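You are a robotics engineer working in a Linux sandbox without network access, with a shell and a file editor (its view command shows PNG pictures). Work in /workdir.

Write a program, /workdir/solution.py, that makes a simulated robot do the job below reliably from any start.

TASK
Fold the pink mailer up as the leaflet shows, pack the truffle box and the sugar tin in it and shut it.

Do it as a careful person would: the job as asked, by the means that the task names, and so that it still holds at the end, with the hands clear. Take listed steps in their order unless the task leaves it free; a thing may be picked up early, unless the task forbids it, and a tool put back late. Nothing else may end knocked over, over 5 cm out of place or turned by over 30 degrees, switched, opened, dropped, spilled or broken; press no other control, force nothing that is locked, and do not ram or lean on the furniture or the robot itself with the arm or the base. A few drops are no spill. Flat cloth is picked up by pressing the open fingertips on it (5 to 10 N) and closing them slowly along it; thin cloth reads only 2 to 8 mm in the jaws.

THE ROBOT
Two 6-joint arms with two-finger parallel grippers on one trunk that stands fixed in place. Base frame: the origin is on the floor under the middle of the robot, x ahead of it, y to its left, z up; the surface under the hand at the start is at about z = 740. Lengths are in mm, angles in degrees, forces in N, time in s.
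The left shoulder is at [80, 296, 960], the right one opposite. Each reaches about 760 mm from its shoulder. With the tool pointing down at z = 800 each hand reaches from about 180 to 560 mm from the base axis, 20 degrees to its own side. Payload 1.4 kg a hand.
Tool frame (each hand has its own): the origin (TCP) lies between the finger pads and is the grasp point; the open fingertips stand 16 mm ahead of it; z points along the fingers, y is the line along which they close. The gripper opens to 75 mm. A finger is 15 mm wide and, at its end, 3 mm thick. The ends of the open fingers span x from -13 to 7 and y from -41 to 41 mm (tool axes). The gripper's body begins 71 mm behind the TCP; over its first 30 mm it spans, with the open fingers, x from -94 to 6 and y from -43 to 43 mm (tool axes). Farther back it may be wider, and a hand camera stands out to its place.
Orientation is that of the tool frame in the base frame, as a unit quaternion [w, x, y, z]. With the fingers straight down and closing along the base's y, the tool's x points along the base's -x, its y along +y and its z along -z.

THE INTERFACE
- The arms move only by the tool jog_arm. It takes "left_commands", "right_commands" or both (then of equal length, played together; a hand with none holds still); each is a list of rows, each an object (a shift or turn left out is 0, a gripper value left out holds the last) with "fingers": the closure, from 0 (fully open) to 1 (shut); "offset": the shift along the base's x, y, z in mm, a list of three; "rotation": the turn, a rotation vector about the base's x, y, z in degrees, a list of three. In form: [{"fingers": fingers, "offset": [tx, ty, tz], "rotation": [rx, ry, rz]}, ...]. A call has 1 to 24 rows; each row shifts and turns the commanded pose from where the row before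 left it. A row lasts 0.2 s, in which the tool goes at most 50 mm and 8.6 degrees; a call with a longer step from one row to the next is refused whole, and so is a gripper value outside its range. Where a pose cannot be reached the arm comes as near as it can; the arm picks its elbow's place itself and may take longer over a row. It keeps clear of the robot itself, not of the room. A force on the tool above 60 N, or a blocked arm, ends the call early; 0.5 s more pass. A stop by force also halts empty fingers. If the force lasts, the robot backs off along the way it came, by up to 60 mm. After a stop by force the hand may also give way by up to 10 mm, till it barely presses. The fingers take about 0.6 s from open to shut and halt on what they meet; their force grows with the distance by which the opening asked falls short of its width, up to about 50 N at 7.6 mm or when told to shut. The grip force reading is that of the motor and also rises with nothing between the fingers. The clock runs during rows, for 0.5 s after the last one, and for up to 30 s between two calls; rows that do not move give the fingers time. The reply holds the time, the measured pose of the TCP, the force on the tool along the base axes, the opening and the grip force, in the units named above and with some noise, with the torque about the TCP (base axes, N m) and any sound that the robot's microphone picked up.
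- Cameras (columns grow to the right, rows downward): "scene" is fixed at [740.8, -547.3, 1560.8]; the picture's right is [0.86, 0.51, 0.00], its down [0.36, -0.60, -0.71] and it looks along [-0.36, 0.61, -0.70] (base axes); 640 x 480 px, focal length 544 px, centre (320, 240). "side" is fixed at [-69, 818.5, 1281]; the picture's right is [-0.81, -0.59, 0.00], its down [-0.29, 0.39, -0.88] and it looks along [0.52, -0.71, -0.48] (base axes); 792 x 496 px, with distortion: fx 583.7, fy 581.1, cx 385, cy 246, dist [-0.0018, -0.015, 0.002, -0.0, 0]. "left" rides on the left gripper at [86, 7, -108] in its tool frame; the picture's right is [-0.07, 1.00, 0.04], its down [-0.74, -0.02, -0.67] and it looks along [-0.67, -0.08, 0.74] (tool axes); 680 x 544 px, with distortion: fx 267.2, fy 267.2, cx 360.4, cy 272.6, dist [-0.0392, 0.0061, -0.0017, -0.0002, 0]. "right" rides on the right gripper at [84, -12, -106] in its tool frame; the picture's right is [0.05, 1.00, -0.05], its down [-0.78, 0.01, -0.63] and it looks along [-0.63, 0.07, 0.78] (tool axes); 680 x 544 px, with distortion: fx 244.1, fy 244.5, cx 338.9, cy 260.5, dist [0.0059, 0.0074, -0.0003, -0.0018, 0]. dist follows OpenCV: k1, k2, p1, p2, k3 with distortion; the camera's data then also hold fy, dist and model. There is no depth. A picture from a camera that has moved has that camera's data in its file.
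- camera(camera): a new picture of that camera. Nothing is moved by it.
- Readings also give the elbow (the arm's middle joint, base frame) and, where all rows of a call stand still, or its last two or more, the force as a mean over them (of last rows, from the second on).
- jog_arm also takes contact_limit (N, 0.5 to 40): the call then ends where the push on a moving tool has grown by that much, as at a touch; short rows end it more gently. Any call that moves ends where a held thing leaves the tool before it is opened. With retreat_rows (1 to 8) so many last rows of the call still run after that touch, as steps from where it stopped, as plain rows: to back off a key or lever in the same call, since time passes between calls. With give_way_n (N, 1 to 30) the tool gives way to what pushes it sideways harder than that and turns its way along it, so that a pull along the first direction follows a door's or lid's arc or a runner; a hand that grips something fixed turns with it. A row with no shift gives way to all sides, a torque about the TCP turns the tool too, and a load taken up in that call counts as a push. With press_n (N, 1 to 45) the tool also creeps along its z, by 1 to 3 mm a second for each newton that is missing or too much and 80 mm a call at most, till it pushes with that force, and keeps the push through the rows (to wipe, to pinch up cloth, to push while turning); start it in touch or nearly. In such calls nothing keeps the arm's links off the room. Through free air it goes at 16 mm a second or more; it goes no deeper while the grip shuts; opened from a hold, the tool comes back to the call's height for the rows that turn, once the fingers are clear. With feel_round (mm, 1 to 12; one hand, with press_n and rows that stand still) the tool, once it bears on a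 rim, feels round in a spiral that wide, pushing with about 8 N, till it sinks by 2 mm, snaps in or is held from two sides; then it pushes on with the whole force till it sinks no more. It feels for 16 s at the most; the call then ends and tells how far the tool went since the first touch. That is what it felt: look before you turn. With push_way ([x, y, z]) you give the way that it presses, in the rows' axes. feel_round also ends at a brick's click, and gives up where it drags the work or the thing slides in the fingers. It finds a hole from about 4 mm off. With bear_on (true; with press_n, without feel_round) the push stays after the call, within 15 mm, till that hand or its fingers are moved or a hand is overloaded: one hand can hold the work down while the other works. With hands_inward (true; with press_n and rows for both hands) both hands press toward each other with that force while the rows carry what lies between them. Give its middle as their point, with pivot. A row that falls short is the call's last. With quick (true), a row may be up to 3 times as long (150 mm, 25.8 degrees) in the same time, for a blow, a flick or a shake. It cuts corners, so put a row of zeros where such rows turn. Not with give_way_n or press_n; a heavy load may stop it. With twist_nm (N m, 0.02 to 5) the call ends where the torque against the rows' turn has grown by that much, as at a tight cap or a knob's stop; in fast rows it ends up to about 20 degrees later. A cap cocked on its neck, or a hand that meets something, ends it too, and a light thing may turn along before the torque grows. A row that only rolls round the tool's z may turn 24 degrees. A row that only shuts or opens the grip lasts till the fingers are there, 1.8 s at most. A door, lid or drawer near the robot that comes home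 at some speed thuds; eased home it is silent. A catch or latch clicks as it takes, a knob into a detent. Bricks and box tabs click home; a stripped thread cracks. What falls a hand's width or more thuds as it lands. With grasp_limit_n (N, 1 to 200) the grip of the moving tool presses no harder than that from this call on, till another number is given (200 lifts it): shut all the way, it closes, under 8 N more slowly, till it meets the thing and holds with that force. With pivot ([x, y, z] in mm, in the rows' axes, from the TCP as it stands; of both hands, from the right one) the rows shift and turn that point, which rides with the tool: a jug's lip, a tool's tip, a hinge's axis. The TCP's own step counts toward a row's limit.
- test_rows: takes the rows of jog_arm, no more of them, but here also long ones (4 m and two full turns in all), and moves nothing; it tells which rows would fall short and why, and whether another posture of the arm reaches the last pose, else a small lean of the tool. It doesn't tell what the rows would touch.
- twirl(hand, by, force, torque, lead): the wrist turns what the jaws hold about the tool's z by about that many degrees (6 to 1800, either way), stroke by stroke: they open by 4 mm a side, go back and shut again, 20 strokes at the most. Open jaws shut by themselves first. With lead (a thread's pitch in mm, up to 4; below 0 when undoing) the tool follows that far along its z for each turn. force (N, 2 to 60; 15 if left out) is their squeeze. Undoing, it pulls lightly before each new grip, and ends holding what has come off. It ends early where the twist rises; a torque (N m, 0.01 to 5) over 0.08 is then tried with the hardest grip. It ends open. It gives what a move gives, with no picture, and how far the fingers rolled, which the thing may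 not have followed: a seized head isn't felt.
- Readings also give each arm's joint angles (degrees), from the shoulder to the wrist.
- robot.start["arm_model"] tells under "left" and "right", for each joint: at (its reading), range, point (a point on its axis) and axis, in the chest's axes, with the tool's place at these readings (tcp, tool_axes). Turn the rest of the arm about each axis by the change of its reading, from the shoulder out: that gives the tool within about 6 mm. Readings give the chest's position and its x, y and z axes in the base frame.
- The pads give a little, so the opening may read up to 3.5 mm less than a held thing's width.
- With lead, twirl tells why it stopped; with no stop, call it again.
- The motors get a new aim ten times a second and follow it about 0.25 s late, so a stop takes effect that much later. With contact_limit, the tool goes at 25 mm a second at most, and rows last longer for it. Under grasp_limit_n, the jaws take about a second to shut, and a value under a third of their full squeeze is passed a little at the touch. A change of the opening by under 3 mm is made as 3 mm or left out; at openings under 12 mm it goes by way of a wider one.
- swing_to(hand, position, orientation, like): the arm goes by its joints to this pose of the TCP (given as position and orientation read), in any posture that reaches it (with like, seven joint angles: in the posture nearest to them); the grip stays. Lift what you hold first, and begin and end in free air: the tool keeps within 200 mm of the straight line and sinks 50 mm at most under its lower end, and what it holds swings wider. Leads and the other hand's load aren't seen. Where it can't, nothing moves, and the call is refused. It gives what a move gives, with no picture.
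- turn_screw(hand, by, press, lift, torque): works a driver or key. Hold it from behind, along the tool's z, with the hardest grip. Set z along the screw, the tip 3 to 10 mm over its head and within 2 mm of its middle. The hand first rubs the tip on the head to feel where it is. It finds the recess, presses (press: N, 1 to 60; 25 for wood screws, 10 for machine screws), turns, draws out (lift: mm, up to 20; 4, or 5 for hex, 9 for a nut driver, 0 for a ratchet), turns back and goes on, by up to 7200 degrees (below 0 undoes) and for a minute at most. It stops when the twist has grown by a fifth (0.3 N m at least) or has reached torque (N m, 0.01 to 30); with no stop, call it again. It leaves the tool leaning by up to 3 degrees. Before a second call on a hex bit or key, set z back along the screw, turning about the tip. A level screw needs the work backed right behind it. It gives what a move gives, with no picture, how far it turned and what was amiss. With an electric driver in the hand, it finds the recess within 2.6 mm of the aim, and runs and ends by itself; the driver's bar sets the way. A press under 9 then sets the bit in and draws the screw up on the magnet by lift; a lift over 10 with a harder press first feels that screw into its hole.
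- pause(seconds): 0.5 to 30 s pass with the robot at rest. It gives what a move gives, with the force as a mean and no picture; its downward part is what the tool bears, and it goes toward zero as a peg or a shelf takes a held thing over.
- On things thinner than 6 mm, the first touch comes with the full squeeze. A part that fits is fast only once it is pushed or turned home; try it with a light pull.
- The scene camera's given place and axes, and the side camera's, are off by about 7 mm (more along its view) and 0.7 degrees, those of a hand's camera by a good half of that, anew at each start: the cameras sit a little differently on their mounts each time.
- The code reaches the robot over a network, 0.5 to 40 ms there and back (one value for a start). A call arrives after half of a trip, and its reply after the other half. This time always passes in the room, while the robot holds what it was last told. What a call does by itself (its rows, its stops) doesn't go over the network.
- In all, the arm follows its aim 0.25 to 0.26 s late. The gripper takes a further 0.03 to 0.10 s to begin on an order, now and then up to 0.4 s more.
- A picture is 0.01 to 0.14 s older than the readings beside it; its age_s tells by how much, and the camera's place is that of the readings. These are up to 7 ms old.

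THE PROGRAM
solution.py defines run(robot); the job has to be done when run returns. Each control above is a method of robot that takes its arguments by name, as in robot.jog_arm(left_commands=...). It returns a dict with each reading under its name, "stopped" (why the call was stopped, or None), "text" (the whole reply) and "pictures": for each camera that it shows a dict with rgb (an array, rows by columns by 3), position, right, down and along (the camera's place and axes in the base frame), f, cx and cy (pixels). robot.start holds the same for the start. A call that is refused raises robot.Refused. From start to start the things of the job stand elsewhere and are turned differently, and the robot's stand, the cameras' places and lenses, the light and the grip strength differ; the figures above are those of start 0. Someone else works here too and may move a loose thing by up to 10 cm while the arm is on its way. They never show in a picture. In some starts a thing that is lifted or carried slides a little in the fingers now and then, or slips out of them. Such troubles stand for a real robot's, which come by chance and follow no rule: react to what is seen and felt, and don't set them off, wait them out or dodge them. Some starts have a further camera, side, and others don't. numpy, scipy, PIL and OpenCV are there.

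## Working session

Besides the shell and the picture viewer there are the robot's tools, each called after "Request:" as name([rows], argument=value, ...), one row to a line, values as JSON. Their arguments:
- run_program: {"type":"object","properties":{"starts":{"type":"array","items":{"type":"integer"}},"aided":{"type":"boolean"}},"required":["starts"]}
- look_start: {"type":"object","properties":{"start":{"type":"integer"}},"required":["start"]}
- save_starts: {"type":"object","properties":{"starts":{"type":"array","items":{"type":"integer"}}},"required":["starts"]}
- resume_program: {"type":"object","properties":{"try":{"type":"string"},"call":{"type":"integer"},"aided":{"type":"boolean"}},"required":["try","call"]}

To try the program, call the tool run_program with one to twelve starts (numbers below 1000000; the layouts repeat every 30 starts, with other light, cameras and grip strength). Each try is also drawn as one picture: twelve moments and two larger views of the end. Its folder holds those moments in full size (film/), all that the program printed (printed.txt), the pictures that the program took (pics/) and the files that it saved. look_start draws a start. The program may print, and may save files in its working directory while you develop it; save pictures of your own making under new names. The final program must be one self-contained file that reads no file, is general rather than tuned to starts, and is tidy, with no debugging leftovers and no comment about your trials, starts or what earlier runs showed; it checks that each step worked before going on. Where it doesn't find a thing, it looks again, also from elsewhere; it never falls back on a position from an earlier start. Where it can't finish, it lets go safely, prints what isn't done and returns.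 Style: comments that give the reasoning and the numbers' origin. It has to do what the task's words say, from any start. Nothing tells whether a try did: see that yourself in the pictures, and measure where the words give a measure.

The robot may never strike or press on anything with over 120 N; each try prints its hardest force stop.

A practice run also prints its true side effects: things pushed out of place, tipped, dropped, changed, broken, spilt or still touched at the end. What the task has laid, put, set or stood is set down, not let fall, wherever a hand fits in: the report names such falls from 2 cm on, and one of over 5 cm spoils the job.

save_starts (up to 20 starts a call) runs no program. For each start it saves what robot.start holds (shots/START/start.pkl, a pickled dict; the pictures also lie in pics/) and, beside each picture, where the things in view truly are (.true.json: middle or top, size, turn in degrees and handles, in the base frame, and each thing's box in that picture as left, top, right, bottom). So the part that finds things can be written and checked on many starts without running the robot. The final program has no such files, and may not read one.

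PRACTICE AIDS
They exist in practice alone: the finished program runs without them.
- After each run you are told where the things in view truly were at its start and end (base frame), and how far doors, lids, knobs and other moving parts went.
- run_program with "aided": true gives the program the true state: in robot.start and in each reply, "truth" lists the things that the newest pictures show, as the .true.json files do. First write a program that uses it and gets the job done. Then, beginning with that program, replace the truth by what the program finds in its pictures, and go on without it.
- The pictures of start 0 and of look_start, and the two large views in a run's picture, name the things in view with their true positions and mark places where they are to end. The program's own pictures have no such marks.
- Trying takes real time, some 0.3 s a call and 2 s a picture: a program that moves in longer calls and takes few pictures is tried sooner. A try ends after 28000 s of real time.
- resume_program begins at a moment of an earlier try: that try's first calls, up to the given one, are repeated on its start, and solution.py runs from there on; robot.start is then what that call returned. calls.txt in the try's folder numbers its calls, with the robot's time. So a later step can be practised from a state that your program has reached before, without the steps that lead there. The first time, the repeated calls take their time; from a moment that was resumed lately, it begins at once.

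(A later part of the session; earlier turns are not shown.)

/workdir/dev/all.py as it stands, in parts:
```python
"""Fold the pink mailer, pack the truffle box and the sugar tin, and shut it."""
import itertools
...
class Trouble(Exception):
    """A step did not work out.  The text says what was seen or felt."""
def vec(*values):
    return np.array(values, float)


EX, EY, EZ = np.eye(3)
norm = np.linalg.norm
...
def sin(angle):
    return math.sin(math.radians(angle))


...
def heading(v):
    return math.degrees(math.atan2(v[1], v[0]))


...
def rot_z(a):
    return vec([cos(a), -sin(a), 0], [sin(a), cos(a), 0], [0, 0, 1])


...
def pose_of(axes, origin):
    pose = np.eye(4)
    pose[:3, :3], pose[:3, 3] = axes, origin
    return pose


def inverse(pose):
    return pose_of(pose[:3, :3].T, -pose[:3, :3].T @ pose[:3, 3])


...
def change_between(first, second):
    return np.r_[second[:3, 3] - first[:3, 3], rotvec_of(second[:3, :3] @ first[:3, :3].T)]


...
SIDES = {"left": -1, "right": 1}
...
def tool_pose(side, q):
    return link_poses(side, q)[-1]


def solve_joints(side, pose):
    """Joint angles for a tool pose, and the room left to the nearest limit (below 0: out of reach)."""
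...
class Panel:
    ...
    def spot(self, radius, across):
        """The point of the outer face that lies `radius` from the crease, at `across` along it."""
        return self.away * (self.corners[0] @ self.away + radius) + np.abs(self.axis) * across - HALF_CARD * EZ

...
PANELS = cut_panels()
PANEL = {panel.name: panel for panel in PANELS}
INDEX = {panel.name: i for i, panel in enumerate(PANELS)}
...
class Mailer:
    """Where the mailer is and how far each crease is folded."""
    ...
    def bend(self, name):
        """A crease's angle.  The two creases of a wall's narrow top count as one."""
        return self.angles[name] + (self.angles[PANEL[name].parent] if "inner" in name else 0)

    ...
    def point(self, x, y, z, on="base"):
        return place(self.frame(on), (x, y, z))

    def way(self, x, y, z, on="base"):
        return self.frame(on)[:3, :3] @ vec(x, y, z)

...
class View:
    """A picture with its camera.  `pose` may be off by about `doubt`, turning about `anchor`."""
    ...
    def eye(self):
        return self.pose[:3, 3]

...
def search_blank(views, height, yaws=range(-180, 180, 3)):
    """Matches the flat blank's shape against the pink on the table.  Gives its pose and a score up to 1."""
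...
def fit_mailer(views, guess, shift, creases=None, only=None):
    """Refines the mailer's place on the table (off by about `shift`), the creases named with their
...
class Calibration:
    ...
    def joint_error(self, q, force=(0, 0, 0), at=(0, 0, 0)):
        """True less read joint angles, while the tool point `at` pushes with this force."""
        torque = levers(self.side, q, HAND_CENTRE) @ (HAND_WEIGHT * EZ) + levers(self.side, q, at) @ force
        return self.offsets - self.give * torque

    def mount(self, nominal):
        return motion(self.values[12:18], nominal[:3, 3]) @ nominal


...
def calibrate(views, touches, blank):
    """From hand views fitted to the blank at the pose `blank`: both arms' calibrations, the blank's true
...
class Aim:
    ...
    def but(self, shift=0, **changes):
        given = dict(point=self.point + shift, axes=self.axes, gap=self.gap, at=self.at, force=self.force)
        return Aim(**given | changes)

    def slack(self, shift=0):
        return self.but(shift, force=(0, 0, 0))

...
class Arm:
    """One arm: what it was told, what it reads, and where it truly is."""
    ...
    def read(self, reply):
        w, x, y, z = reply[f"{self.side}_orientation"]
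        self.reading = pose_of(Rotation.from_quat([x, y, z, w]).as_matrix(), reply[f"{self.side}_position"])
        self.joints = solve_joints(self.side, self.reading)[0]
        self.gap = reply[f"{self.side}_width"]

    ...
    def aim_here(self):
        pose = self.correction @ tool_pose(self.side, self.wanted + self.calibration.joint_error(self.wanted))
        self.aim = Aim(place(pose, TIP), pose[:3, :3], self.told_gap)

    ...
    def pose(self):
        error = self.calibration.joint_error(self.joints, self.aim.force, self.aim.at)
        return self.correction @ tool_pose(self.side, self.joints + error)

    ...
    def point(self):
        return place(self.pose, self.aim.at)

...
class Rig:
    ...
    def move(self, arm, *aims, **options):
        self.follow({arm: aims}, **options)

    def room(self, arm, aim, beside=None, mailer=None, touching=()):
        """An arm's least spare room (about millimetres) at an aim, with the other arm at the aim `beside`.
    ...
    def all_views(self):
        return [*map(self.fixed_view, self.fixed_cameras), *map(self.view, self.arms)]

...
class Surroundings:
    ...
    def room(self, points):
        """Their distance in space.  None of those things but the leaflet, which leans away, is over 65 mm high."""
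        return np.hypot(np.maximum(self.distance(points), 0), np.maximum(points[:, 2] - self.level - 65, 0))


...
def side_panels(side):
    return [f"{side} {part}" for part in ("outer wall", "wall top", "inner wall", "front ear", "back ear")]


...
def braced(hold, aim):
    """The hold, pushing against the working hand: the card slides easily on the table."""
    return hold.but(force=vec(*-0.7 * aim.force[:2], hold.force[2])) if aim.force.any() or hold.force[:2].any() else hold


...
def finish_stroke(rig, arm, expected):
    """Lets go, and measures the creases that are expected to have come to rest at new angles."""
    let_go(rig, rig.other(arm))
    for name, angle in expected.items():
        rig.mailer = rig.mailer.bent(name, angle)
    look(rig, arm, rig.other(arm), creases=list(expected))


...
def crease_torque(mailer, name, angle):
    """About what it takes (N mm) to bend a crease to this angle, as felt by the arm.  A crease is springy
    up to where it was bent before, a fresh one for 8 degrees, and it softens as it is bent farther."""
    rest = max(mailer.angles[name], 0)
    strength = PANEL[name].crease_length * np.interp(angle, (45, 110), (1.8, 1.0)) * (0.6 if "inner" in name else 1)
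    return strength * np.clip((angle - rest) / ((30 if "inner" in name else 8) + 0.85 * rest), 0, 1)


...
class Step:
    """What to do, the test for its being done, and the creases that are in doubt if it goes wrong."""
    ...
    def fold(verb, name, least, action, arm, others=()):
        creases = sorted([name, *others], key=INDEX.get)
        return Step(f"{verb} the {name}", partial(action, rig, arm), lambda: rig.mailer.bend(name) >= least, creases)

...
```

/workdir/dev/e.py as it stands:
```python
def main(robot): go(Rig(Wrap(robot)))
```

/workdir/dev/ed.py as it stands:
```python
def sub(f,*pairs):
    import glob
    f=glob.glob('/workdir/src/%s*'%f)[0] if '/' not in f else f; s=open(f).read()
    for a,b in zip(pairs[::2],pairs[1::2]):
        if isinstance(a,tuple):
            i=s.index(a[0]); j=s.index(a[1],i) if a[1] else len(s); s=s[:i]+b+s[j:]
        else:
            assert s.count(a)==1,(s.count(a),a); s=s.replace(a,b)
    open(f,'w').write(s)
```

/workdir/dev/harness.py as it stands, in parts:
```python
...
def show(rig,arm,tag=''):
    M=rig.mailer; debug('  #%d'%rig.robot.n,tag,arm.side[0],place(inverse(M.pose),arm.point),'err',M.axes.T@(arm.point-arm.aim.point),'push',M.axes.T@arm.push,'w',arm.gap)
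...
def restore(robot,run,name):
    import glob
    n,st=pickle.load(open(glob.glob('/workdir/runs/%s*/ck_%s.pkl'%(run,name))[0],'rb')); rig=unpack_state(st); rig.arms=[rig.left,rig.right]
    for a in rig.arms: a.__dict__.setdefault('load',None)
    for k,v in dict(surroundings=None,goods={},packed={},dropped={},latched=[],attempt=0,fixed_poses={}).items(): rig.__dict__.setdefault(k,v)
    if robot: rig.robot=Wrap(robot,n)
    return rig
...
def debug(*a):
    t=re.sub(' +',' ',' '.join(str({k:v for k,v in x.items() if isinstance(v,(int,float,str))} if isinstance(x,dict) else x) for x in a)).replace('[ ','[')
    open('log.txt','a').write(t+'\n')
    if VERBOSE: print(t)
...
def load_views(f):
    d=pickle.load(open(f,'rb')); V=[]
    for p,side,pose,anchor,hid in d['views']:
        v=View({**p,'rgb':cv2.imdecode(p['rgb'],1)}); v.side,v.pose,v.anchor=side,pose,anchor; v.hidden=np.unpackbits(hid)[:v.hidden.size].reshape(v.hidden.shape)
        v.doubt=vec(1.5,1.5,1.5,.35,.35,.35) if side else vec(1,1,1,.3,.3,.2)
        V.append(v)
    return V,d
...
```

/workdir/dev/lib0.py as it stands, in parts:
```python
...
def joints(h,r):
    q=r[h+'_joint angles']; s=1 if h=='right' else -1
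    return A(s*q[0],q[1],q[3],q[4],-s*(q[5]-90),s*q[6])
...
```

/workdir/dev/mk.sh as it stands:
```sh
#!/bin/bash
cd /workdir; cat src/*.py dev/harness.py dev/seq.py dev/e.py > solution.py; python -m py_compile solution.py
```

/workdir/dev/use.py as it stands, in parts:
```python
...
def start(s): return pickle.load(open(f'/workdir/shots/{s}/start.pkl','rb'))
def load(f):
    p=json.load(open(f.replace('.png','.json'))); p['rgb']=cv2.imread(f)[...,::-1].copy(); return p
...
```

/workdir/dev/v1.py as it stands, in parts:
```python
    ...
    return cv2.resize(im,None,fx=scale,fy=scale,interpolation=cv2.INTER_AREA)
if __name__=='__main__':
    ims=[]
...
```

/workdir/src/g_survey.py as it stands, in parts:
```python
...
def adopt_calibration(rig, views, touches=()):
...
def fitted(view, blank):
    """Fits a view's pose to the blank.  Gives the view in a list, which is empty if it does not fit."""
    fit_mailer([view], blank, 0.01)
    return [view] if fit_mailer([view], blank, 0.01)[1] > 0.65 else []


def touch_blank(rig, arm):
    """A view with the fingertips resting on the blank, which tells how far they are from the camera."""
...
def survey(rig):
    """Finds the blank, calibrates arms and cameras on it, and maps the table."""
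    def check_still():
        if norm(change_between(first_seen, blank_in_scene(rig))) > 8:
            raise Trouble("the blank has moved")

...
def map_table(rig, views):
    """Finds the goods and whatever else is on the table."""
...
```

View /workdir/dev/m1.png

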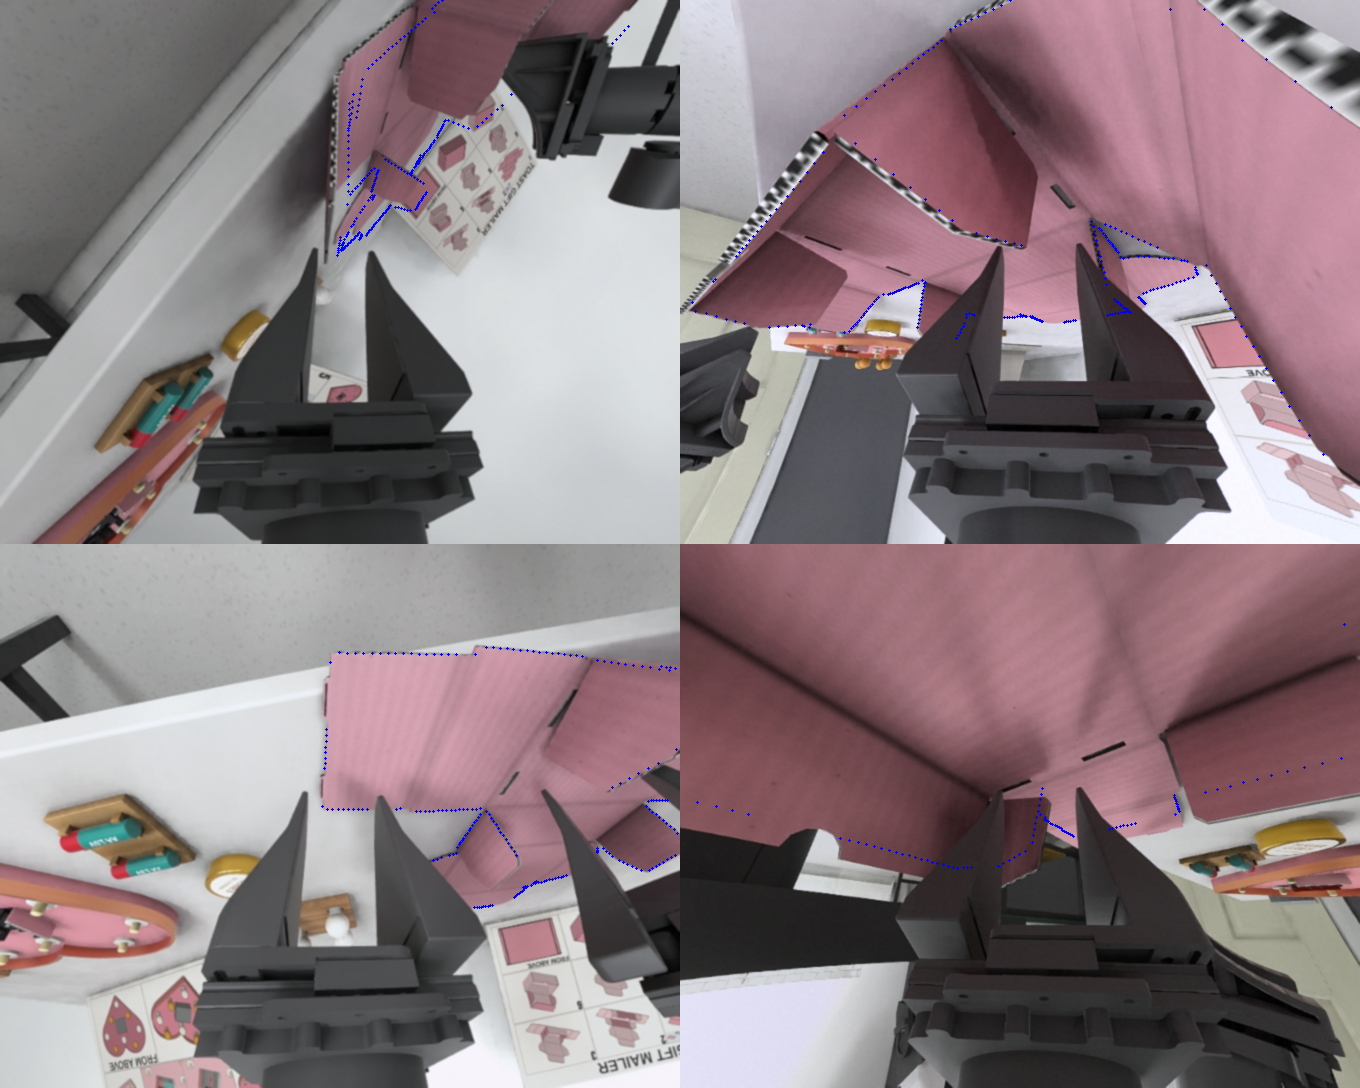

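View /workdir/dev/m.png

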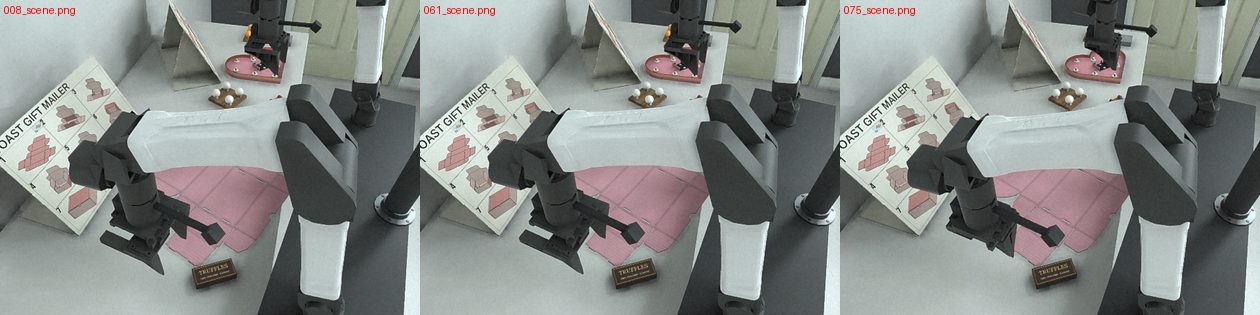

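```bash
cd /workdir; cat src/d_calibration.py dev/fake.py dev/use.py; grep -h Calibrated runs/*/printed.txt | tr '\n' ' '; grep -l Calibrated runs/*/printed.txt | tr '\n' ' '
```

```text
# ------------------------------------------------------------------------------------------------
# Calibration.  The joints read some degrees off and the cameras sit some millimetres off, anew at
# each start.  The flat blank is a known pattern, so pictures of it from several postures give both.
# ------------------------------------------------------------------------------------------------

HAND_WEIGHT, HAND_CENTRE = 10.0, vec(-35, 0, -110)
TIP_CORNER = vec(6.5, 1.7, 15.7)  # The fingertip's corner that the camera sees; y from the finger's inner face.


class Calibration:
    """Joint offsets, the links' give (degrees per N m) and the mounting errors of camera and arm."""

    USUAL = np.r_[np.zeros(6), 0.05, 0.05, 0.1, 0.8, 0.8, 0.8, np.zeros(12)]
    SPREAD = np.r_[[2.5] * 6, 0.02, 0.04, 0.04, 0.2, 0.2, 0.2, 3, 3, 3, 0.4, 0.4, 0.4, 5, 4, 3, 0.6, 0.6, 0.1]

    def __init__(self, side, values=USUAL):
        self.side, self.values = side, values
        self.offsets, self.give = values[:6], values[6:12]
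        self.root = motion(values[18:], arm_root(side))

    def joint_error(self, q, force=(0, 0, 0), at=(0, 0, 0)):
        """True less read joint angles, while the tool point `at` pushes with this force."""
        torque = levers(self.side, q, HAND_CENTRE) @ (HAND_WEIGHT * EZ) + levers(self.side, q, at) @ force
        return self.offsets - self.give * torque

    def mount(self, nominal):
        return motion(self.values[12:18], nominal[:3, 3]) @ nominal


def tip_corners(gap):
    return vec(TIP_CORNER + gap / 2 * EY, (TIP_CORNER + gap / 2 * EY) * vec(1, -1, 1))


def fingertip_directions(views):
    """Where the two fingertips are seen, in camera axes.  They are what stays dark in all of a hand's pictures."""
    view, zoom, half = views[0], 4, 32
    brightness = np.percentile([v.rgb[..., 0] for v in views], 75, axis=0).astype(np.float32)
    tool = view.pose @ inverse(view.mount)
    found = []
    for corner in tip_corners(view.gap):
        tip, shaft = view.pixels(place(tool, [corner, corner + vec(-5, 2 * np.sign(corner[1]), -15)]))
        patch = cv2.resize(cv2.getRectSubPix(brightness, (2 * half + 1,) * 2, tuple(tip)), None, fx=zoom, fy=zoom)
        labels = cv2.connectedComponents((patch < np.percentile(patch, [2, 70]).mean()).astype(np.uint8))[1]
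        finger = np.argwhere(labels == np.bincount(labels[labels > 0]).argmax())[:, ::-1]
        reach = finger @ unit(tip - shaft)
        found.append(tip + (finger[reach > reach.max() - 2].mean(0) + 0.5) / zoom - 0.5 - half)
    return (view.rays(found) @ view.pose[:3, :3])[:, :2]


def calibrate(views, touches, blank):
    """From hand views fitted to the blank at the pose `blank`: both arms' calibrations, the blank's true
    pose and the median miss at the tool."""
    by_side = {side: [view for view in views if view.side == side] for side in SIDES}
    tips = {side: fingertip_directions(own) for side, own in by_side.items() if len(own) > 3}

    def unpack(x):
        arms = {side: Calibration(side, values) for side, values in zip(SIDES, np.split(x[4:], 2))}
        return arms, motion(vec(*x[:3], 0, 0, x[3]), blank[:3, 3]) @ blank

    def misses(arms, true_blank):
        return np.array([change_between(
            arms[v.side].root @ tool_pose(v.side, v.joints + arms[v.side].joint_error(v.joints)),
            true_blank @ inverse(blank) @ v.pose @ inverse(arms[v.side].mount(v.mount))) for v in views])

    def residuals(x):
        arms, true_blank = unpack(x)
        # What no model explains is the joints' play: about 1 mm and 0.3 degrees at the tool.
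        parts = [(misses(arms, true_blank) / vec(1, 1, 1, 0.3, 0.3, 0.3)).ravel()]
        for side, arm in arms.items():
            parts.append((arm.values - arm.USUAL) / arm.SPREAD)
            if side in tips:
                view = by_side[side][0]
                seen = place(inverse(arm.mount(view.mount)), tip_corners(view.gap))
                parts.append((seen[:, :2] / seen[:, 2:] - tips[side]).ravel() * view.focal[0])
        for view in touches:
            tool = inverse(blank) @ view.pose @ inverse(arms[view.side].mount(view.mount))
            parts.append((place(tool, TIP_CORNER * vec(1, 0, 1))[2:] - HALF_CARD) / 0.25)
        return np.concatenate(parts)

    arms, true_blank = unpack(least_squares(residuals, np.r_[np.zeros(4), Calibration.USUAL, Calibration.USUAL],
                                            loss="soft_l1", f_scale=2, max_nfev=12).x)
    return arms, true_blank, np.median(norm(misses(arms, true_blank)[:, :3], axis=1))


"kinematic stand-in for the robot, to try planning offline"
from use import *
import use
class Fake:
    def __init__(s,rig): s.rig=rig; s.n=0; s.t=0; s.truth={}; s.rows=0
    def pause(s,**k): s.n+=1
    def jog_arm(s,**kw):
        s.n+=1; s.rows+=max(len(v) for k,v in kw.items() if 'commands' in k); r={'stopped':None,'text':''}
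        for a in s.rig.arms:
            T=tool_pose(a.side,a.wanted); q=Rotation.from_matrix(T[:3,:3]).as_quat(); r[a.side+'_orientation']=[q[3],*q[:3]]; r[a.side+'_position']=T[:3,3]; r[a.side+'_width']=max(a.told_gap,2)
        return r
def fake(x=385,y=0,yaw=-90,angles={}):
    st={'pictures':{}}
    for h,sg in SIDES.items(): st.update({h+'_orientation':[0,0,1,0],h+'_position':[330,-340*sg,956],h+'_width':75})
    class R: start=st
    rig=Rig(R); rig.robot=Fake(rig); rig.mailer=Mailer(pose_of(rot_z(yaw),(x,y,741.5)),angles); return rig
use.look=lambda *a,**k:1; use.show=use.truth=lambda *a,**k:None
import glob,pickle,json,sys,time
exec(compile(''.join(open(f).read() for f in sorted(glob.glob('/workdir/src/*.py'))),'/workdir/dev/all.py','exec'))
open('/workdir/dev/all.py','w').write(''.join(open(f).read() for f in sorted(glob.glob('/workdir/src/*.py'))))
np.set_printoptions(precision=1,suppress=True,linewidth=200)
def things(s):
    T={}
    for f in sorted(glob.glob(f'/workdir/shots/{s}/pics/*.true.json')):
        for t in json.load(open(f))['things']: T[t['name']]=t
    return T
def start(s): return pickle.load(open(f'/workdir/shots/{s}/start.pkl','rb'))
def load(f):
    p=json.load(open(f.replace('.png','.json'))); p['rgb']=cv2.imread(f)[...,::-1].copy(); return p
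def sheet(ims,cols,out='/workdir/dev/m.png'):
    h=max(i.shape[0] for i in ims); w=max(i.shape[1] for i in ims); S=np.zeros((h*-(-len(ims)//cols),w*cols,3),np.uint8)
    for k,i in enumerate(ims): S[k//cols*h:,k%cols*w:][:i.shape[0],:i.shape[1]]=i if i.ndim==3 else i[...,None]
    cv2.imwrite(out,S[...,::-1])
exec(open('/workdir/dev/harness.py').read())
exec(open('/workdir/dev/seq.py').read())
Calibrated on 18 pictures to 1.2 mm. Calibrated on 18 pictures to 1.4 mm. Calibrated on 18 pictures to 1.2 mm. Calibrated on 18 pictures to 1.6 mm. Calibrated on 17 pictures to 1.6 mm. Calibrated on 18 pictures to 1.5 mm. Calibrated on 18 pictures to 1.7 mm. Calibrated on 17 pictures to 2.0 mm. Calibrated on 18 pictures to 1.2 mm. Calibrated on 18 pictures to 1.2 mm. Calibrated on 18 pictures to 0.8 mm. Calibrated on 18 pictures to 1.1 mm. Calibrated on 17 pictures to 1.8 mm. Calibrated on 18 pictures to 1.1 mm. Calibrated on 18 pictures to 1.1 mm. Calibrated on 18 pictures to 1.1 mm. Calibrated on 18 pictures to 1.5 mm. Calibrated on 18 pictures to 1.0 mm. Calibrated on 18 pictures to 1.0 mm. Calibrated on 18 pictures to 1.0 mm. Calibrated on 17 pictures to 3.7 mm. runs/020_start21/printed.txt runs/022_start21/printed.txt runs/024_start1/printed.txt runs/024_start21/printed.txt runs/086_start13/printed.txt runs/086_start19/printed.txt runs/086_start22/printed.txt runs/086_start27/printed.txt runs/086_start4/printed.txt runs/086_start5/printed.txt runs/087_start4/printed.txt runs/087_start5/printed.txt runs/088_start13/printed.txt runs/088_start19/printed.txt runs/088_start4/printed.txt runs/088_start5/printed.txt runs/090_start19/printed.txt runs/090_start4/printed.txt runs/091_start4/printed.txt runs/091_start5/printed.txt runs/103_start13/printed.txt 
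```

```bash
cd /workdir/dev; cat > c2.py <<'E'
from use import *
def rebuild(run,st,upto):
    S=start(st); mounts={s:inverse(Arm(s,S).reading)@View(S['pictures'][s]).pose for s in SIDES}
    rig=restore(None,run,'cal'); M=rig.mailer; out=[]; last=None
    calls=open(glob.glob('/workdir/runs/%s*/calls.txt'%run)[0]).read()
    for f in sorted(glob.glob('/workdir/runs/%s*/pics/*.png'%run)):
        n,side=f.split('/')[-1][:-4].split('_')
        if side not in SIDES or int(n)==0: continue
        v=View(load(f)); v.side=side; v.mount=mounts[side]; v.joints=solve_joints(side,v.pose@inverse(v.mount))[0]; v.gap=75; v.n=n
        arm=getattr(rig,side); c=arm.calibration
        seen=search_blank([v],M.middle[2],range(round(heading(M.axes[:,0]))-9,round(heading(M.axes[:,0]))+10,3))[0]
        v.pose=M.pose@inverse(seen)@v.pose; v.doubt=vec(8,8,8,2,2,2); v.anchor=(v.pose@inverse(v.mount))[:3,3]
        fit_mailer([v],M,.01); s=fit_mailer([v],M,.01)[1]
        T=c.root@tool_pose(side,v.joints+c.joint_error(v.joints))
        print(n,side[0],'%.2f'%s,v.joints.round(),change_between(T,v.pose@inverse(c.mount(v.mount)))); out.append(v)
        if len(out)>=upto: break
    for a in rig.arms: print(np.round(a.calibration.values,2).tolist())
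    return rig,out
if __name__=='__main__': rebuild(sys.argv[1],int(sys.argv[2]),24)
E
ls ../shots | tr '\n' ' '; python c2.py 103_start13 13; python - <<'E'
from use import *
for a in restore(None,'088_start13','raise_side_r').arms: print(np.round(a.calibration.values,2).tolist())
E
```

```text
0 1 10 11 12 13 14 15 16 17 18 19 2 20 21 22 23 24 25 26 27 28 29 3 4 5 6 7 8 9 003 l 0.97 [57. 23. 84. 73. -0. 57.] [-4.1  7.3 -2.2  0.1 -0.2 -0. ]
004 r 0.95 [-16.  27.  80.  74.  -1. -15.] [ 5.8 -4.6 -1.5  0.7 -0.8 -0.3]
010 l 0.98 [ 29.  13. 117.  55. -38.  42.] [-2.4  2.7  0.1  0.  -0.3 -0.2]
013 l 0.97 [ -2.  36.  79.  70. -12.  85.] [-4.   1.1 -3.7 -0.1 -0.2  0.2]
015 l 0.97 [-25.  17. 109.  45.  17.  88.] [-2.6 -0.7 -0.5 -0.  -0.2  0.1]
017 l 0.93 [ -3.   9. 120.  35. -11. 107.] [-2.9 -0.4  1.6  0.1 -0.5 -0.1]
020 l 0.98 [-56.  20. 113.  60.  49.  24.] [-4.3 -2.2  0.3 -0.1 -0.1  0.2]
024 l 0.92 [ 14.  45.  76.  74. -33. -70.] [-5.   0.2 -5.1 -0.2 -0.2 -0.2]
027 l 0.98 [ 18.  21. 117.  38. -38. -72.] [-4.3  1.5  0.1 -0.3 -0.1 -0.3]
029 l 0.98 [ -7.  -0. 112.  51. -10. -97.] [ 2.  -0.5  3.  -0.1  0.   0.1]
031 l 0.98 [-35.  13. 101.  60.  19. -97.] [ 0.2 -4.8  0.4  0.1  0.4  0.3]
035 r 0.98 [ 47.  23. 107.  12.  12.  23.] [ 0.8 -2.   3.3  0.2 -0.4 -0.2]
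038 r 0.98 [38. 48. 54. 57. 30. 66.] [ 0.9 -0.4  0.  -0.  -0.3 -0.3]
040 r 0.98 [ 50.  27.  95.  20.  10. 101.] [-1.1  0.7  1.  -0.6 -0.5 -0.3]
043 r 0.98 [57. 49. 46. 66. -6.  3.] [-0.1 -0.6 -1.7  0.3 -0.1 -0.3]
045 r 0.97 [ 67.  34.  84.  34. -26. -43.] [-0.8 -1.2 -2.1  0.1 -0.  -0.1]
048 r 0.98 [ 54.  19. 127. -16.  -7. -77.] [-2.2 -0.6  2.8 -0.1 -0.2  0.4]
050 r 0.98 [  41.   30.   93.   22.   16. -108.] [-5.3 -0.4  1.2  0.1 -0.2  0.1]
053 r 0.97 [ 32.  54.  51.  59.  32. -67.] [-0.7  1.4 -1.   0.3  0.  -0. ]
055 r 0.96 [ 65.  51.  67.  34. -26. -94.] [-1.1 -3.9 -4.2 -0.   0.1 -0.2]
063 l 0.94 [-11.  30. 125.  15.  -1.   1.] [-5.2  1.4  0.2 -0.  -0.1 -0. ]
070 r 0.92 [51. 63. 61. 33.  0. -5.] [-0.2 -3.1 -0.9  0.3 -0.5 -0.3]
075 l 0.98 [ 6. 13. 96. 75. -0.  7.] [ 0.1  2.5 -0.9 -0.2 -0.1 -0.1]
076 r 0.96 [ -8.  12.  97.  76.  -1. -12.] [ 3.6 -3.3  1.8  0.2 -1.3 -0.3]
[0.23, -2.02, 0.5, -2.78, 1.01, -0.87, 0.05, 0.06, 0.1, 0.69, 1.07, 0.82, 0.58, -1.24, -1.69, -0.31, 0.15, 0.7, -2.08, -0.15, -0.31, -0.55, -0.39, -0.01]
[0.42, -0.45, -0.15, -3.8, 0.39, 3.96, 0.05, 0.07, 0.11, 0.25, 0.88, 0.82, 1.29, 1.11, 2.09, 0.4, 0.25, 0.57, -0.79, -0.25, -0.53, 0.16, -0.09, -0.0]
[0.27, -1.03, -0.01, -3.44, 1.05, -0.4, 0.05, 0.08, 0.09, 0.69, 0.81, 0.8, 1.12, -2.7, -2.17, -0.39, 0.23, 0.57, -5.35, 0.32, 1.05, -0.71, -0.26, -0.0]
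[0.08, -0.5, -0.03, -4.27, 0.62, 4.78, 0.05, 0.1, 0.09, 0.7, 0.83, 0.8, 0.79, 0.56, 6.38, 0.28, 0.02, 0.11, -1.68, -1.17, 0.1, -0.1, -0.53, -0.0]
```

```bash
cd /workdir/dev; cat > t.py <<'E'
from c2 import *
import io,contextlib,use
with contextlib.redirect_stdout(io.StringIO()): rig,V=rebuild('103_start13',13,22)
views,touches=V[2:20],V[20:22]
ls=use.least_squares
for kw in (dict(),dict(max_nfev=50),dict(max_nfev=12,x_scale='jac'),dict(max_nfev=30,x_scale='jac')):
    def f(*a,**k):
        r=ls(*a,**{**k,**kw}); print(kw,r.nfev,r.cost,r.status); return r
    use.least_squares=f
    for shift in (0,12):
        P=pose_of(np.eye(3),(shift,0,0))
        old=[v.pose for v in V]
        for v in V: v.pose=P@v.pose
        t=time.time(); arms,b,miss=calibrate(views,touches,P@rig.mailer.pose); print(miss,b[:3,3],time.time()-t)
        for v,o in zip(V,old): v.pose=o
for a in arms.values(): print(np.round(a.values,2).tolist())
E
python t.py
```

```text
{} 12 47.76938139445285 0
1.6487368993876155 [424.5 203.7 737.7] 2.2768290042877197
{} 12 69.58228852324709 0
2.1125639063699864 [429.7 202.3 742. ] 2.210482120513916
{'max_nfev': 50} 16 43.178057324454755 2
1.4615687239736501 [427.9 203.6 731.2] 3.0567708015441895
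{'max_nfev': 50} 18 43.17805732455118 2
1.4615657510898568 [427.9 203.6 731.2] 3.567401647567749
{'max_nfev': 12, 'x_scale': 'jac'} 11 43.17805732457557 2
1.4615679721890724 [427.9 203.6 731.2] 2.257133960723877
{'max_nfev': 12, 'x_scale': 'jac'} 12 43.17812785280137 0
1.4626773496511558 [427.9 203.6 731.2] 2.1448814868927
{'max_nfev': 30, 'x_scale': 'jac'} 11 43.17805732457557 2
1.4615679721890724 [427.9 203.6 731.2] 2.3077261447906494
{'max_nfev': 30, 'x_scale': 'jac'} 14 43.17805732483356 2
1.4615657735391223 [427.9 203.6 731.2] 2.4804670810699463
[0.14, -0.02, 0.86, -5.27, 1.02, -0.02, 0.05, 0.06, 0.09, 0.7, 0.78, 0.8, 0.86, -2.94, -2.0, -0.45, 0.22, 0.16, -0.05, 2.17, 0.08, -0.67, -0.25, 0.0]
[-0.13, 0.98, -0.04, -5.49, 0.84, 4.65, 0.05, 0.08, 0.1, 0.65, 0.79, 0.8, 0.72, 0.38, 6.65, 0.32, -0.01, 0.11, 0.05, -2.17, -0.08, -0.16, -0.68, -0.0]
```

```bash
cd /workdir/dev; cat > p.py <<'E'
from ed import sub
sub('d','loss="soft_l1", f_scale=2, max_nfev=12).x)','loss="soft_l1", f_scale=2, x_scale="jac", max_nfev=50).x)')
E
python p.py; cat > t.py <<'E'
from c2 import *
import io,contextlib,use
with contextlib.redirect_stdout(io.StringIO()): rig,V=rebuild('103_start13',13,22)
views,touches=V[2:20],V[20:22]; mounts={v.side:v.mount for v in V}
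arms,b,miss=calibrate(views,touches,rig.mailer.pose)
for f in sorted(glob.glob('/workdir/runs/103_start13/look*.pkl'))[4:58:2]:
    W,d=load_views(f); t=d['truth'].get('pink mailer')
    if not t: continue
    A={p.name:d['truth']['pink mailer '+p.name]['now'] for p in PANELS[1:] if 'pink mailer '+p.name in d['truth']}
    M=Mailer(pose_of(rot_z(t['yaw']+heading(b[:,0])+68),vec(*t['centre'])+b[:3,3]-(412,200,737)),d['out'][1]|A); o=[f[-7:-4]]
    for v in W:
        if not v.side: continue
        c=arms[v.side]; q=solve_joints(v.side,View(v.pic).pose@inverse(mounts[v.side]))[0]; T=c.root@tool_pose(v.side,q+c.joint_error(q))
        v.pose=T@c.mount(mounts[v.side]); v.anchor=T[:3,3]; v.doubt=vec(3,3,3,.5,.5,.5); fit_mailer([v],M,.01); s=fit_mailer([v],M,.01)[1]
        o+=[v.side[0],'%.2f'%s,change_between(T,v.pose@inverse(c.mount(mounts[v.side])))[:3]]
    print(*o)
E
python t.py
```

```text
100 l 0.91 [-3.1  1.5 -0.3] r 0.95 [ 0.1 -0.3  2.4]
116 l 0.95 [-3.8  0.7  0.4] r 0.90 [-2.1  2.9  2.4]
131 r 0.95 [ 3.  -0.8  0.5] l 0.88 [-3.9 -0.4  0.3]
147 r 0.94 [0.5 1.  1.9] l 0.84 [-2.  -2.3  0.2]
162 l 0.87 [-3.7  2.2  1.6] r 0.88 [ 0.4 -1.6  0.9]
181 l 0.92 [-1.2  2.5 -0.4] r 0.92 [0.7 1.  0.6]
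191 r 0.88 [ 0.2  1.  -0.1] l 0.66 [-3.3  1.3  0.1]
206 r 0.95 [-1.  -0.5 -1.2] l 0.93 [-2.1  2.2 -0.2]
224 l 0.96 [-4.1  0.2 -1.6] r 0.93 [-0.4 -0.3  1. ]
240 l 0.91 [-3.  -0.5 -1.8] r 0.92 [-3.5  0.9  1. ]
258 r 0.87 [-2.5 -1.  -2.4] l 0.87 [-1.3 -1.5 -0.9]
274 r 0.89 [-2.6  0.3 -1.7] l 0.85 [-1.7  0.3 -1.1]
290 l 0.83 [-1.4  0.3 -0.5] r 0.74 [-0.7 -0.6  0.7]
308 r 0.85 [ 0.5 -0.1  1.1] l 0.71 [ 0.5  0.9 -3.7]
324 r 0.85 [-0.3  0.8  1.1] l 0.84 [-2.2 -0.2 -1. ]
341 l 0.82 [-0.3  1.8 -0.9] r 0.79 [0.1 0.8 0.9]
360 r 0.72 [ 0.6 -0.2  1.2] l 0.73 [ 0.2 -0.1 -0.8]
378 r 0.75 [ 0.6 -0.5  0.9] l 0.76 [-1.1 -1.6 -0.8]
397 l 0.94 [-3.3  3.3 -0. ] r 0.65 [-0.6  2.3  0.8]
422 r 0.94 [ 0.8 -0.6  1. ]
442 l 0.82 [ 2.7 -1.1  1.6] r 0.86 [-1.3  1.1 -0. ]
471 l 0.84 [-2.  -0.2 -1.6] r 0.66 [-2.7  3.1  1.3]
486 r 0.81 [-3.5  1.2 -1. ]
504 r 0.80 [-2.9  0.4 -0.4] l 0.89 [-2.2 -1.  -0.5]
522 r 0.81 [-3.3  5.9  2. ] l 0.85 [-1.1 -1.2  0.2]
545 l 0.75 [-6.5 -2.6  2. ] r 0.54 [-3.3  2.4  1.4]
576 l 0.79 [-2.2  1.2 -1.5] r 0.92 [-3.4  0.1 -0.4]
```

```bash
cd /workdir/dev; cat ed.py; cat > p.py <<'E'
from ed import sub
sub('g',
('def blank_in_scene(rig):','def survey(rig):'),'',
('    def check_still():','    pose, score = search_blank(rig.all_views()'),'',
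'    first_seen = blank_in_scene(rig)\n','',
('    check_still()\n    if min(sum','def map_table'),'''    if min(sum(view.side == side for view in views) for side in SIDES) < 5:
        raise Trouble("too few pictures show the blank clearly")
    adopt_calibration(rig, views)
    adopt_calibration(rig, views, [touch_blank(rig, arm) for arm in rig.arms])
    map_table(rig, views)


''',
'''    calibrations, blank, miss = calibrate(views, touches, rig.mailer.pose)
''','''    calibrations, blank, miss = calibrate(views, touches, rig.mailer.pose)
    debug("calibrated", len(views), miss)
    if miss > 2.8:  # twice what the joints' play explains
        raise Trouble("the pictures of the blank do not agree")
''',
'''        arm.aim_here()
    return miss
''','''        arm.aim_here()
''',
'''    return fitted(view, rig.mailer)
''','''    if not fitted(view, rig.mailer) or norm(view.eye - expected) > 10:
        raise Trouble("the blank is not where it was")
    return view
''',
'''    view.doubt = view.doubt * 2
    rig.move(arm, hold.slack(), hold.slack(60''','''    view.doubt, expected = view.doubt * 2, view.eye
    rig.move(arm, hold.slack(), hold.slack(60''',
('    given = [view.pose for view in views]\n    mailer, share','    rig.mailer = mailer'),'''    given = [view.pose for view in views]
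    for leeway in (1, 2.5):
        for view, pose in zip(views, given):
            view.pose, view.doubt = pose, view.doubt * leeway
        mailer, share = (measure if creases else fit_mailer)(views, rig.mailer, shift * leeway, creases)
        if share > 0.62:
            break
    if share < 0.45:
        raise Trouble("the mailer is not as it was expected")
''')
sub('h',
'''    """Both fingertips on a side wall's top, with the hand leaning out of the lid's way."""
''','''    """Both fingertips on a side wall's top, with the hand leaning out of the lid's way.  They aim at its
    inner edge, because too far in they still rest on it, while too far out they slip off."""
''',
'def rim_holds(rig, arm, stages):','def rim_holds(rig, arm, stages, x=86):',
'rig.mailer.point(91 * arm.sign, row','rig.mailer.point(x * arm.sign, row',
'rig.mailer.way(12 * arm.sign, 0, 20)','rig.mailer.way(5 * arm.sign, 0, 20)',
'''        rig.move(holder, *holder.way_out[::-1], hold, speed=15)
''','''        landing = hold.but(force=-2 * EZ)
        rig.move(holder, *holder.way_out[::-1], landing, landing, hold, speed=15)
        show(rig, holder, "hold")
        if holder.point[2] < hold.point[2] - 15:
            raise Trouble(f"the {holder.side} hand has slipped off")
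''',
'''            held = side_panels(holder.side) if hold.gap != above.gap else ()
            yield from (rig.room(holder, braced(astride, aim).but(8 * EZ * bool(held)), None, state) for aim, state in stages)
''','''            lift = 8 * EZ * (hold.point[2] > rig.table + 20)
            yield from (rig.room(holder, braced(astride, aim).but(lift), None, state) for aim, state in stages)
''')
sub('i_',
('        depth = min(15, 0.6','    # The flap follows the finger back, instead of snapping up.'),'''        depth = min(0.27, 0.6 * sin(min(angle, 90))) * panel.length
        normal = state.way(*EZ, on=name)
        # At first the flap's edge bears on the finger's face, later the fingertip on the flap's face.
        inward, push = (finger.axes[:, 2], finger.axes[:, 1]) if angle < 78 else (-state.way(*panel.away, on=name), normal)
        force = push / (push @ normal) * crease_torque(mailer, name, angle) / (panel.length - 8)
        stages.append((finger.but(point=state.point(*panel.spot(panel.length, across), on=name) + depth * inward,
                                  force=force), state))
''',
'0.25 * PANEL[name].away','0.12 * PANEL[name].away','np.clip(missing, 2, 10)','np.clip(missing, 2, 7)',
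'''    finish_stroke(rig, arm, {name: 0.6 * last})''','''    finish_stroke(rig, arm, {name: 0.6 * last} | {panel.name: -15 for panel in PANELS if panel.parent == name})''',
'"front wall", 154','"front wall", 152')
sub('k',
'''["lid", "tuck flap"], rim_holds)''','''["lid", "tuck flap"], partial(rim_holds, x=88.5))''')
sub('m',
('    def fold(verb','    for arm in rig.arms[::-1]:\n        yield Step(f"close'),'''    def fold(verb, name, wanted, least, action, arm, others=(), unless=()):
        """After two attempts the angle `least` will do.  A fold is not redone once those in `unless` are begun."""
        def is_done():
            return (rig.mailer.bend(name) >= (wanted if step.attempts < 2 else least)
                    or any(rig.mailer.bend(later) > 20 for later in unless))

        step = Step(f"{verb} the {name}", partial(action, rig, arm), is_done, sorted([name, *others], key=INDEX.get))
        return step

    front_ears = [f"{side} front ear" for side in SIDES]
    for arm in rig.arms:
        yield fold("lift", f"{arm.side} back ear", 12, 9, lift_back_ear, arm)
        yield fold("fold", f"{arm.side} back ear", 78, 72, crease_back_ear, arm)
    yield fold("lift", "front wall", 12, 9, lift_front_wall, rig.left)
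    yield fold("fold", "front wall", 85, 78, crease_front_wall, rig.right, front_ears, front_ears)
    for arm in rig.arms:
        yield fold("fold", f"{arm.side} front ear", 78, 72, crease_front_ear, arm, ["front wall"])
    for arm in rig.arms:
        yield fold("lift", f"{arm.side} inner wall", 24, 20, crease_side, arm, unless=[f"{arm.side} outer wall"])
    for arm in rig.arms:
        yield fold("raise", f"{arm.side} outer wall", 38, 34, raise_side, arm, [f"{arm.side} inner wall"])
''',
'lid wing", 83,','lid wing", 85, 80,','"tuck flap", 54,','"tuck flap", 56, 50,','"lid", 87,','"lid", 87, 87,')
E
python p.py && ./mk.sh; sed -n 55,85p ../src/g_survey.py
```

```text
def sub(f,*pairs):
    import glob
    f=glob.glob('/workdir/src/%s*'%f)[0] if '/' not in f else f; s=open(f).read()
    for a,b in zip(pairs[::2],pairs[1::2]):
        if isinstance(a,tuple):
            i=s.index(a[0]); j=s.index(a[1],i) if a[1] else len(s); s=s[:i]+b+s[j:]
        else:
            assert s.count(a)==1,(s.count(a),a); s=s.replace(a,b)
    open(f,'w').write(s)
                    key=lambda point: norm(point - arm_root(arm.side)))
    hold = choose((aim for point in points for aim in presses(rig, arm, point, 3, 0)), lambda aim: [rig.room(arm, aim)])
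    rig.travel(arm, hold.slack(40 * EZ))
    rig.move(arm, hold.slack(), hold.but(force=-3 * EZ), speed=10)
    view = rig.view(arm)
    view.doubt, expected = view.doubt * 2, view.eye
    rig.move(arm, hold.slack(), hold.slack(60 * EZ))
    rig.park(arm)
    if not fitted(view, rig.mailer) or norm(view.eye - expected) > 10:
        raise Trouble("the blank is not where it was")
    return view


def survey(rig):
    """Finds the blank, calibrates arms and cameras on it, and maps the table."""
    pose, score = search_blank(rig.all_views(), 741.5)
    if score < 0.4:
        raise Trouble("the flat blank is not to be seen")
    rig.mailer, views = Mailer(pose), []
    rig.park(*rig.arms)
    for arm in rig.arms:
        for aim in calibration_aims(rig, arm):
            rig.travel(arm, aim)
            view = rig.view(arm)
            yaw = round(heading(rig.mailer.axes[:, 0]))
            seen = search_blank([view], rig.mailer.middle[2], range(yaw - 9, yaw + 10, 3))[0]
            view.pose, view.doubt = rig.mailer.pose @ inverse(seen) @ view.pose, vec(8, 8, 8, 2, 2, 2)
            views += fitted(view, rig.mailer)
        rig.park(arm)
    if min(sum(view.side == side for view in views) for side in SIDES) < 5:
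        raise Trouble("too few pictures show the blank clearly")
```

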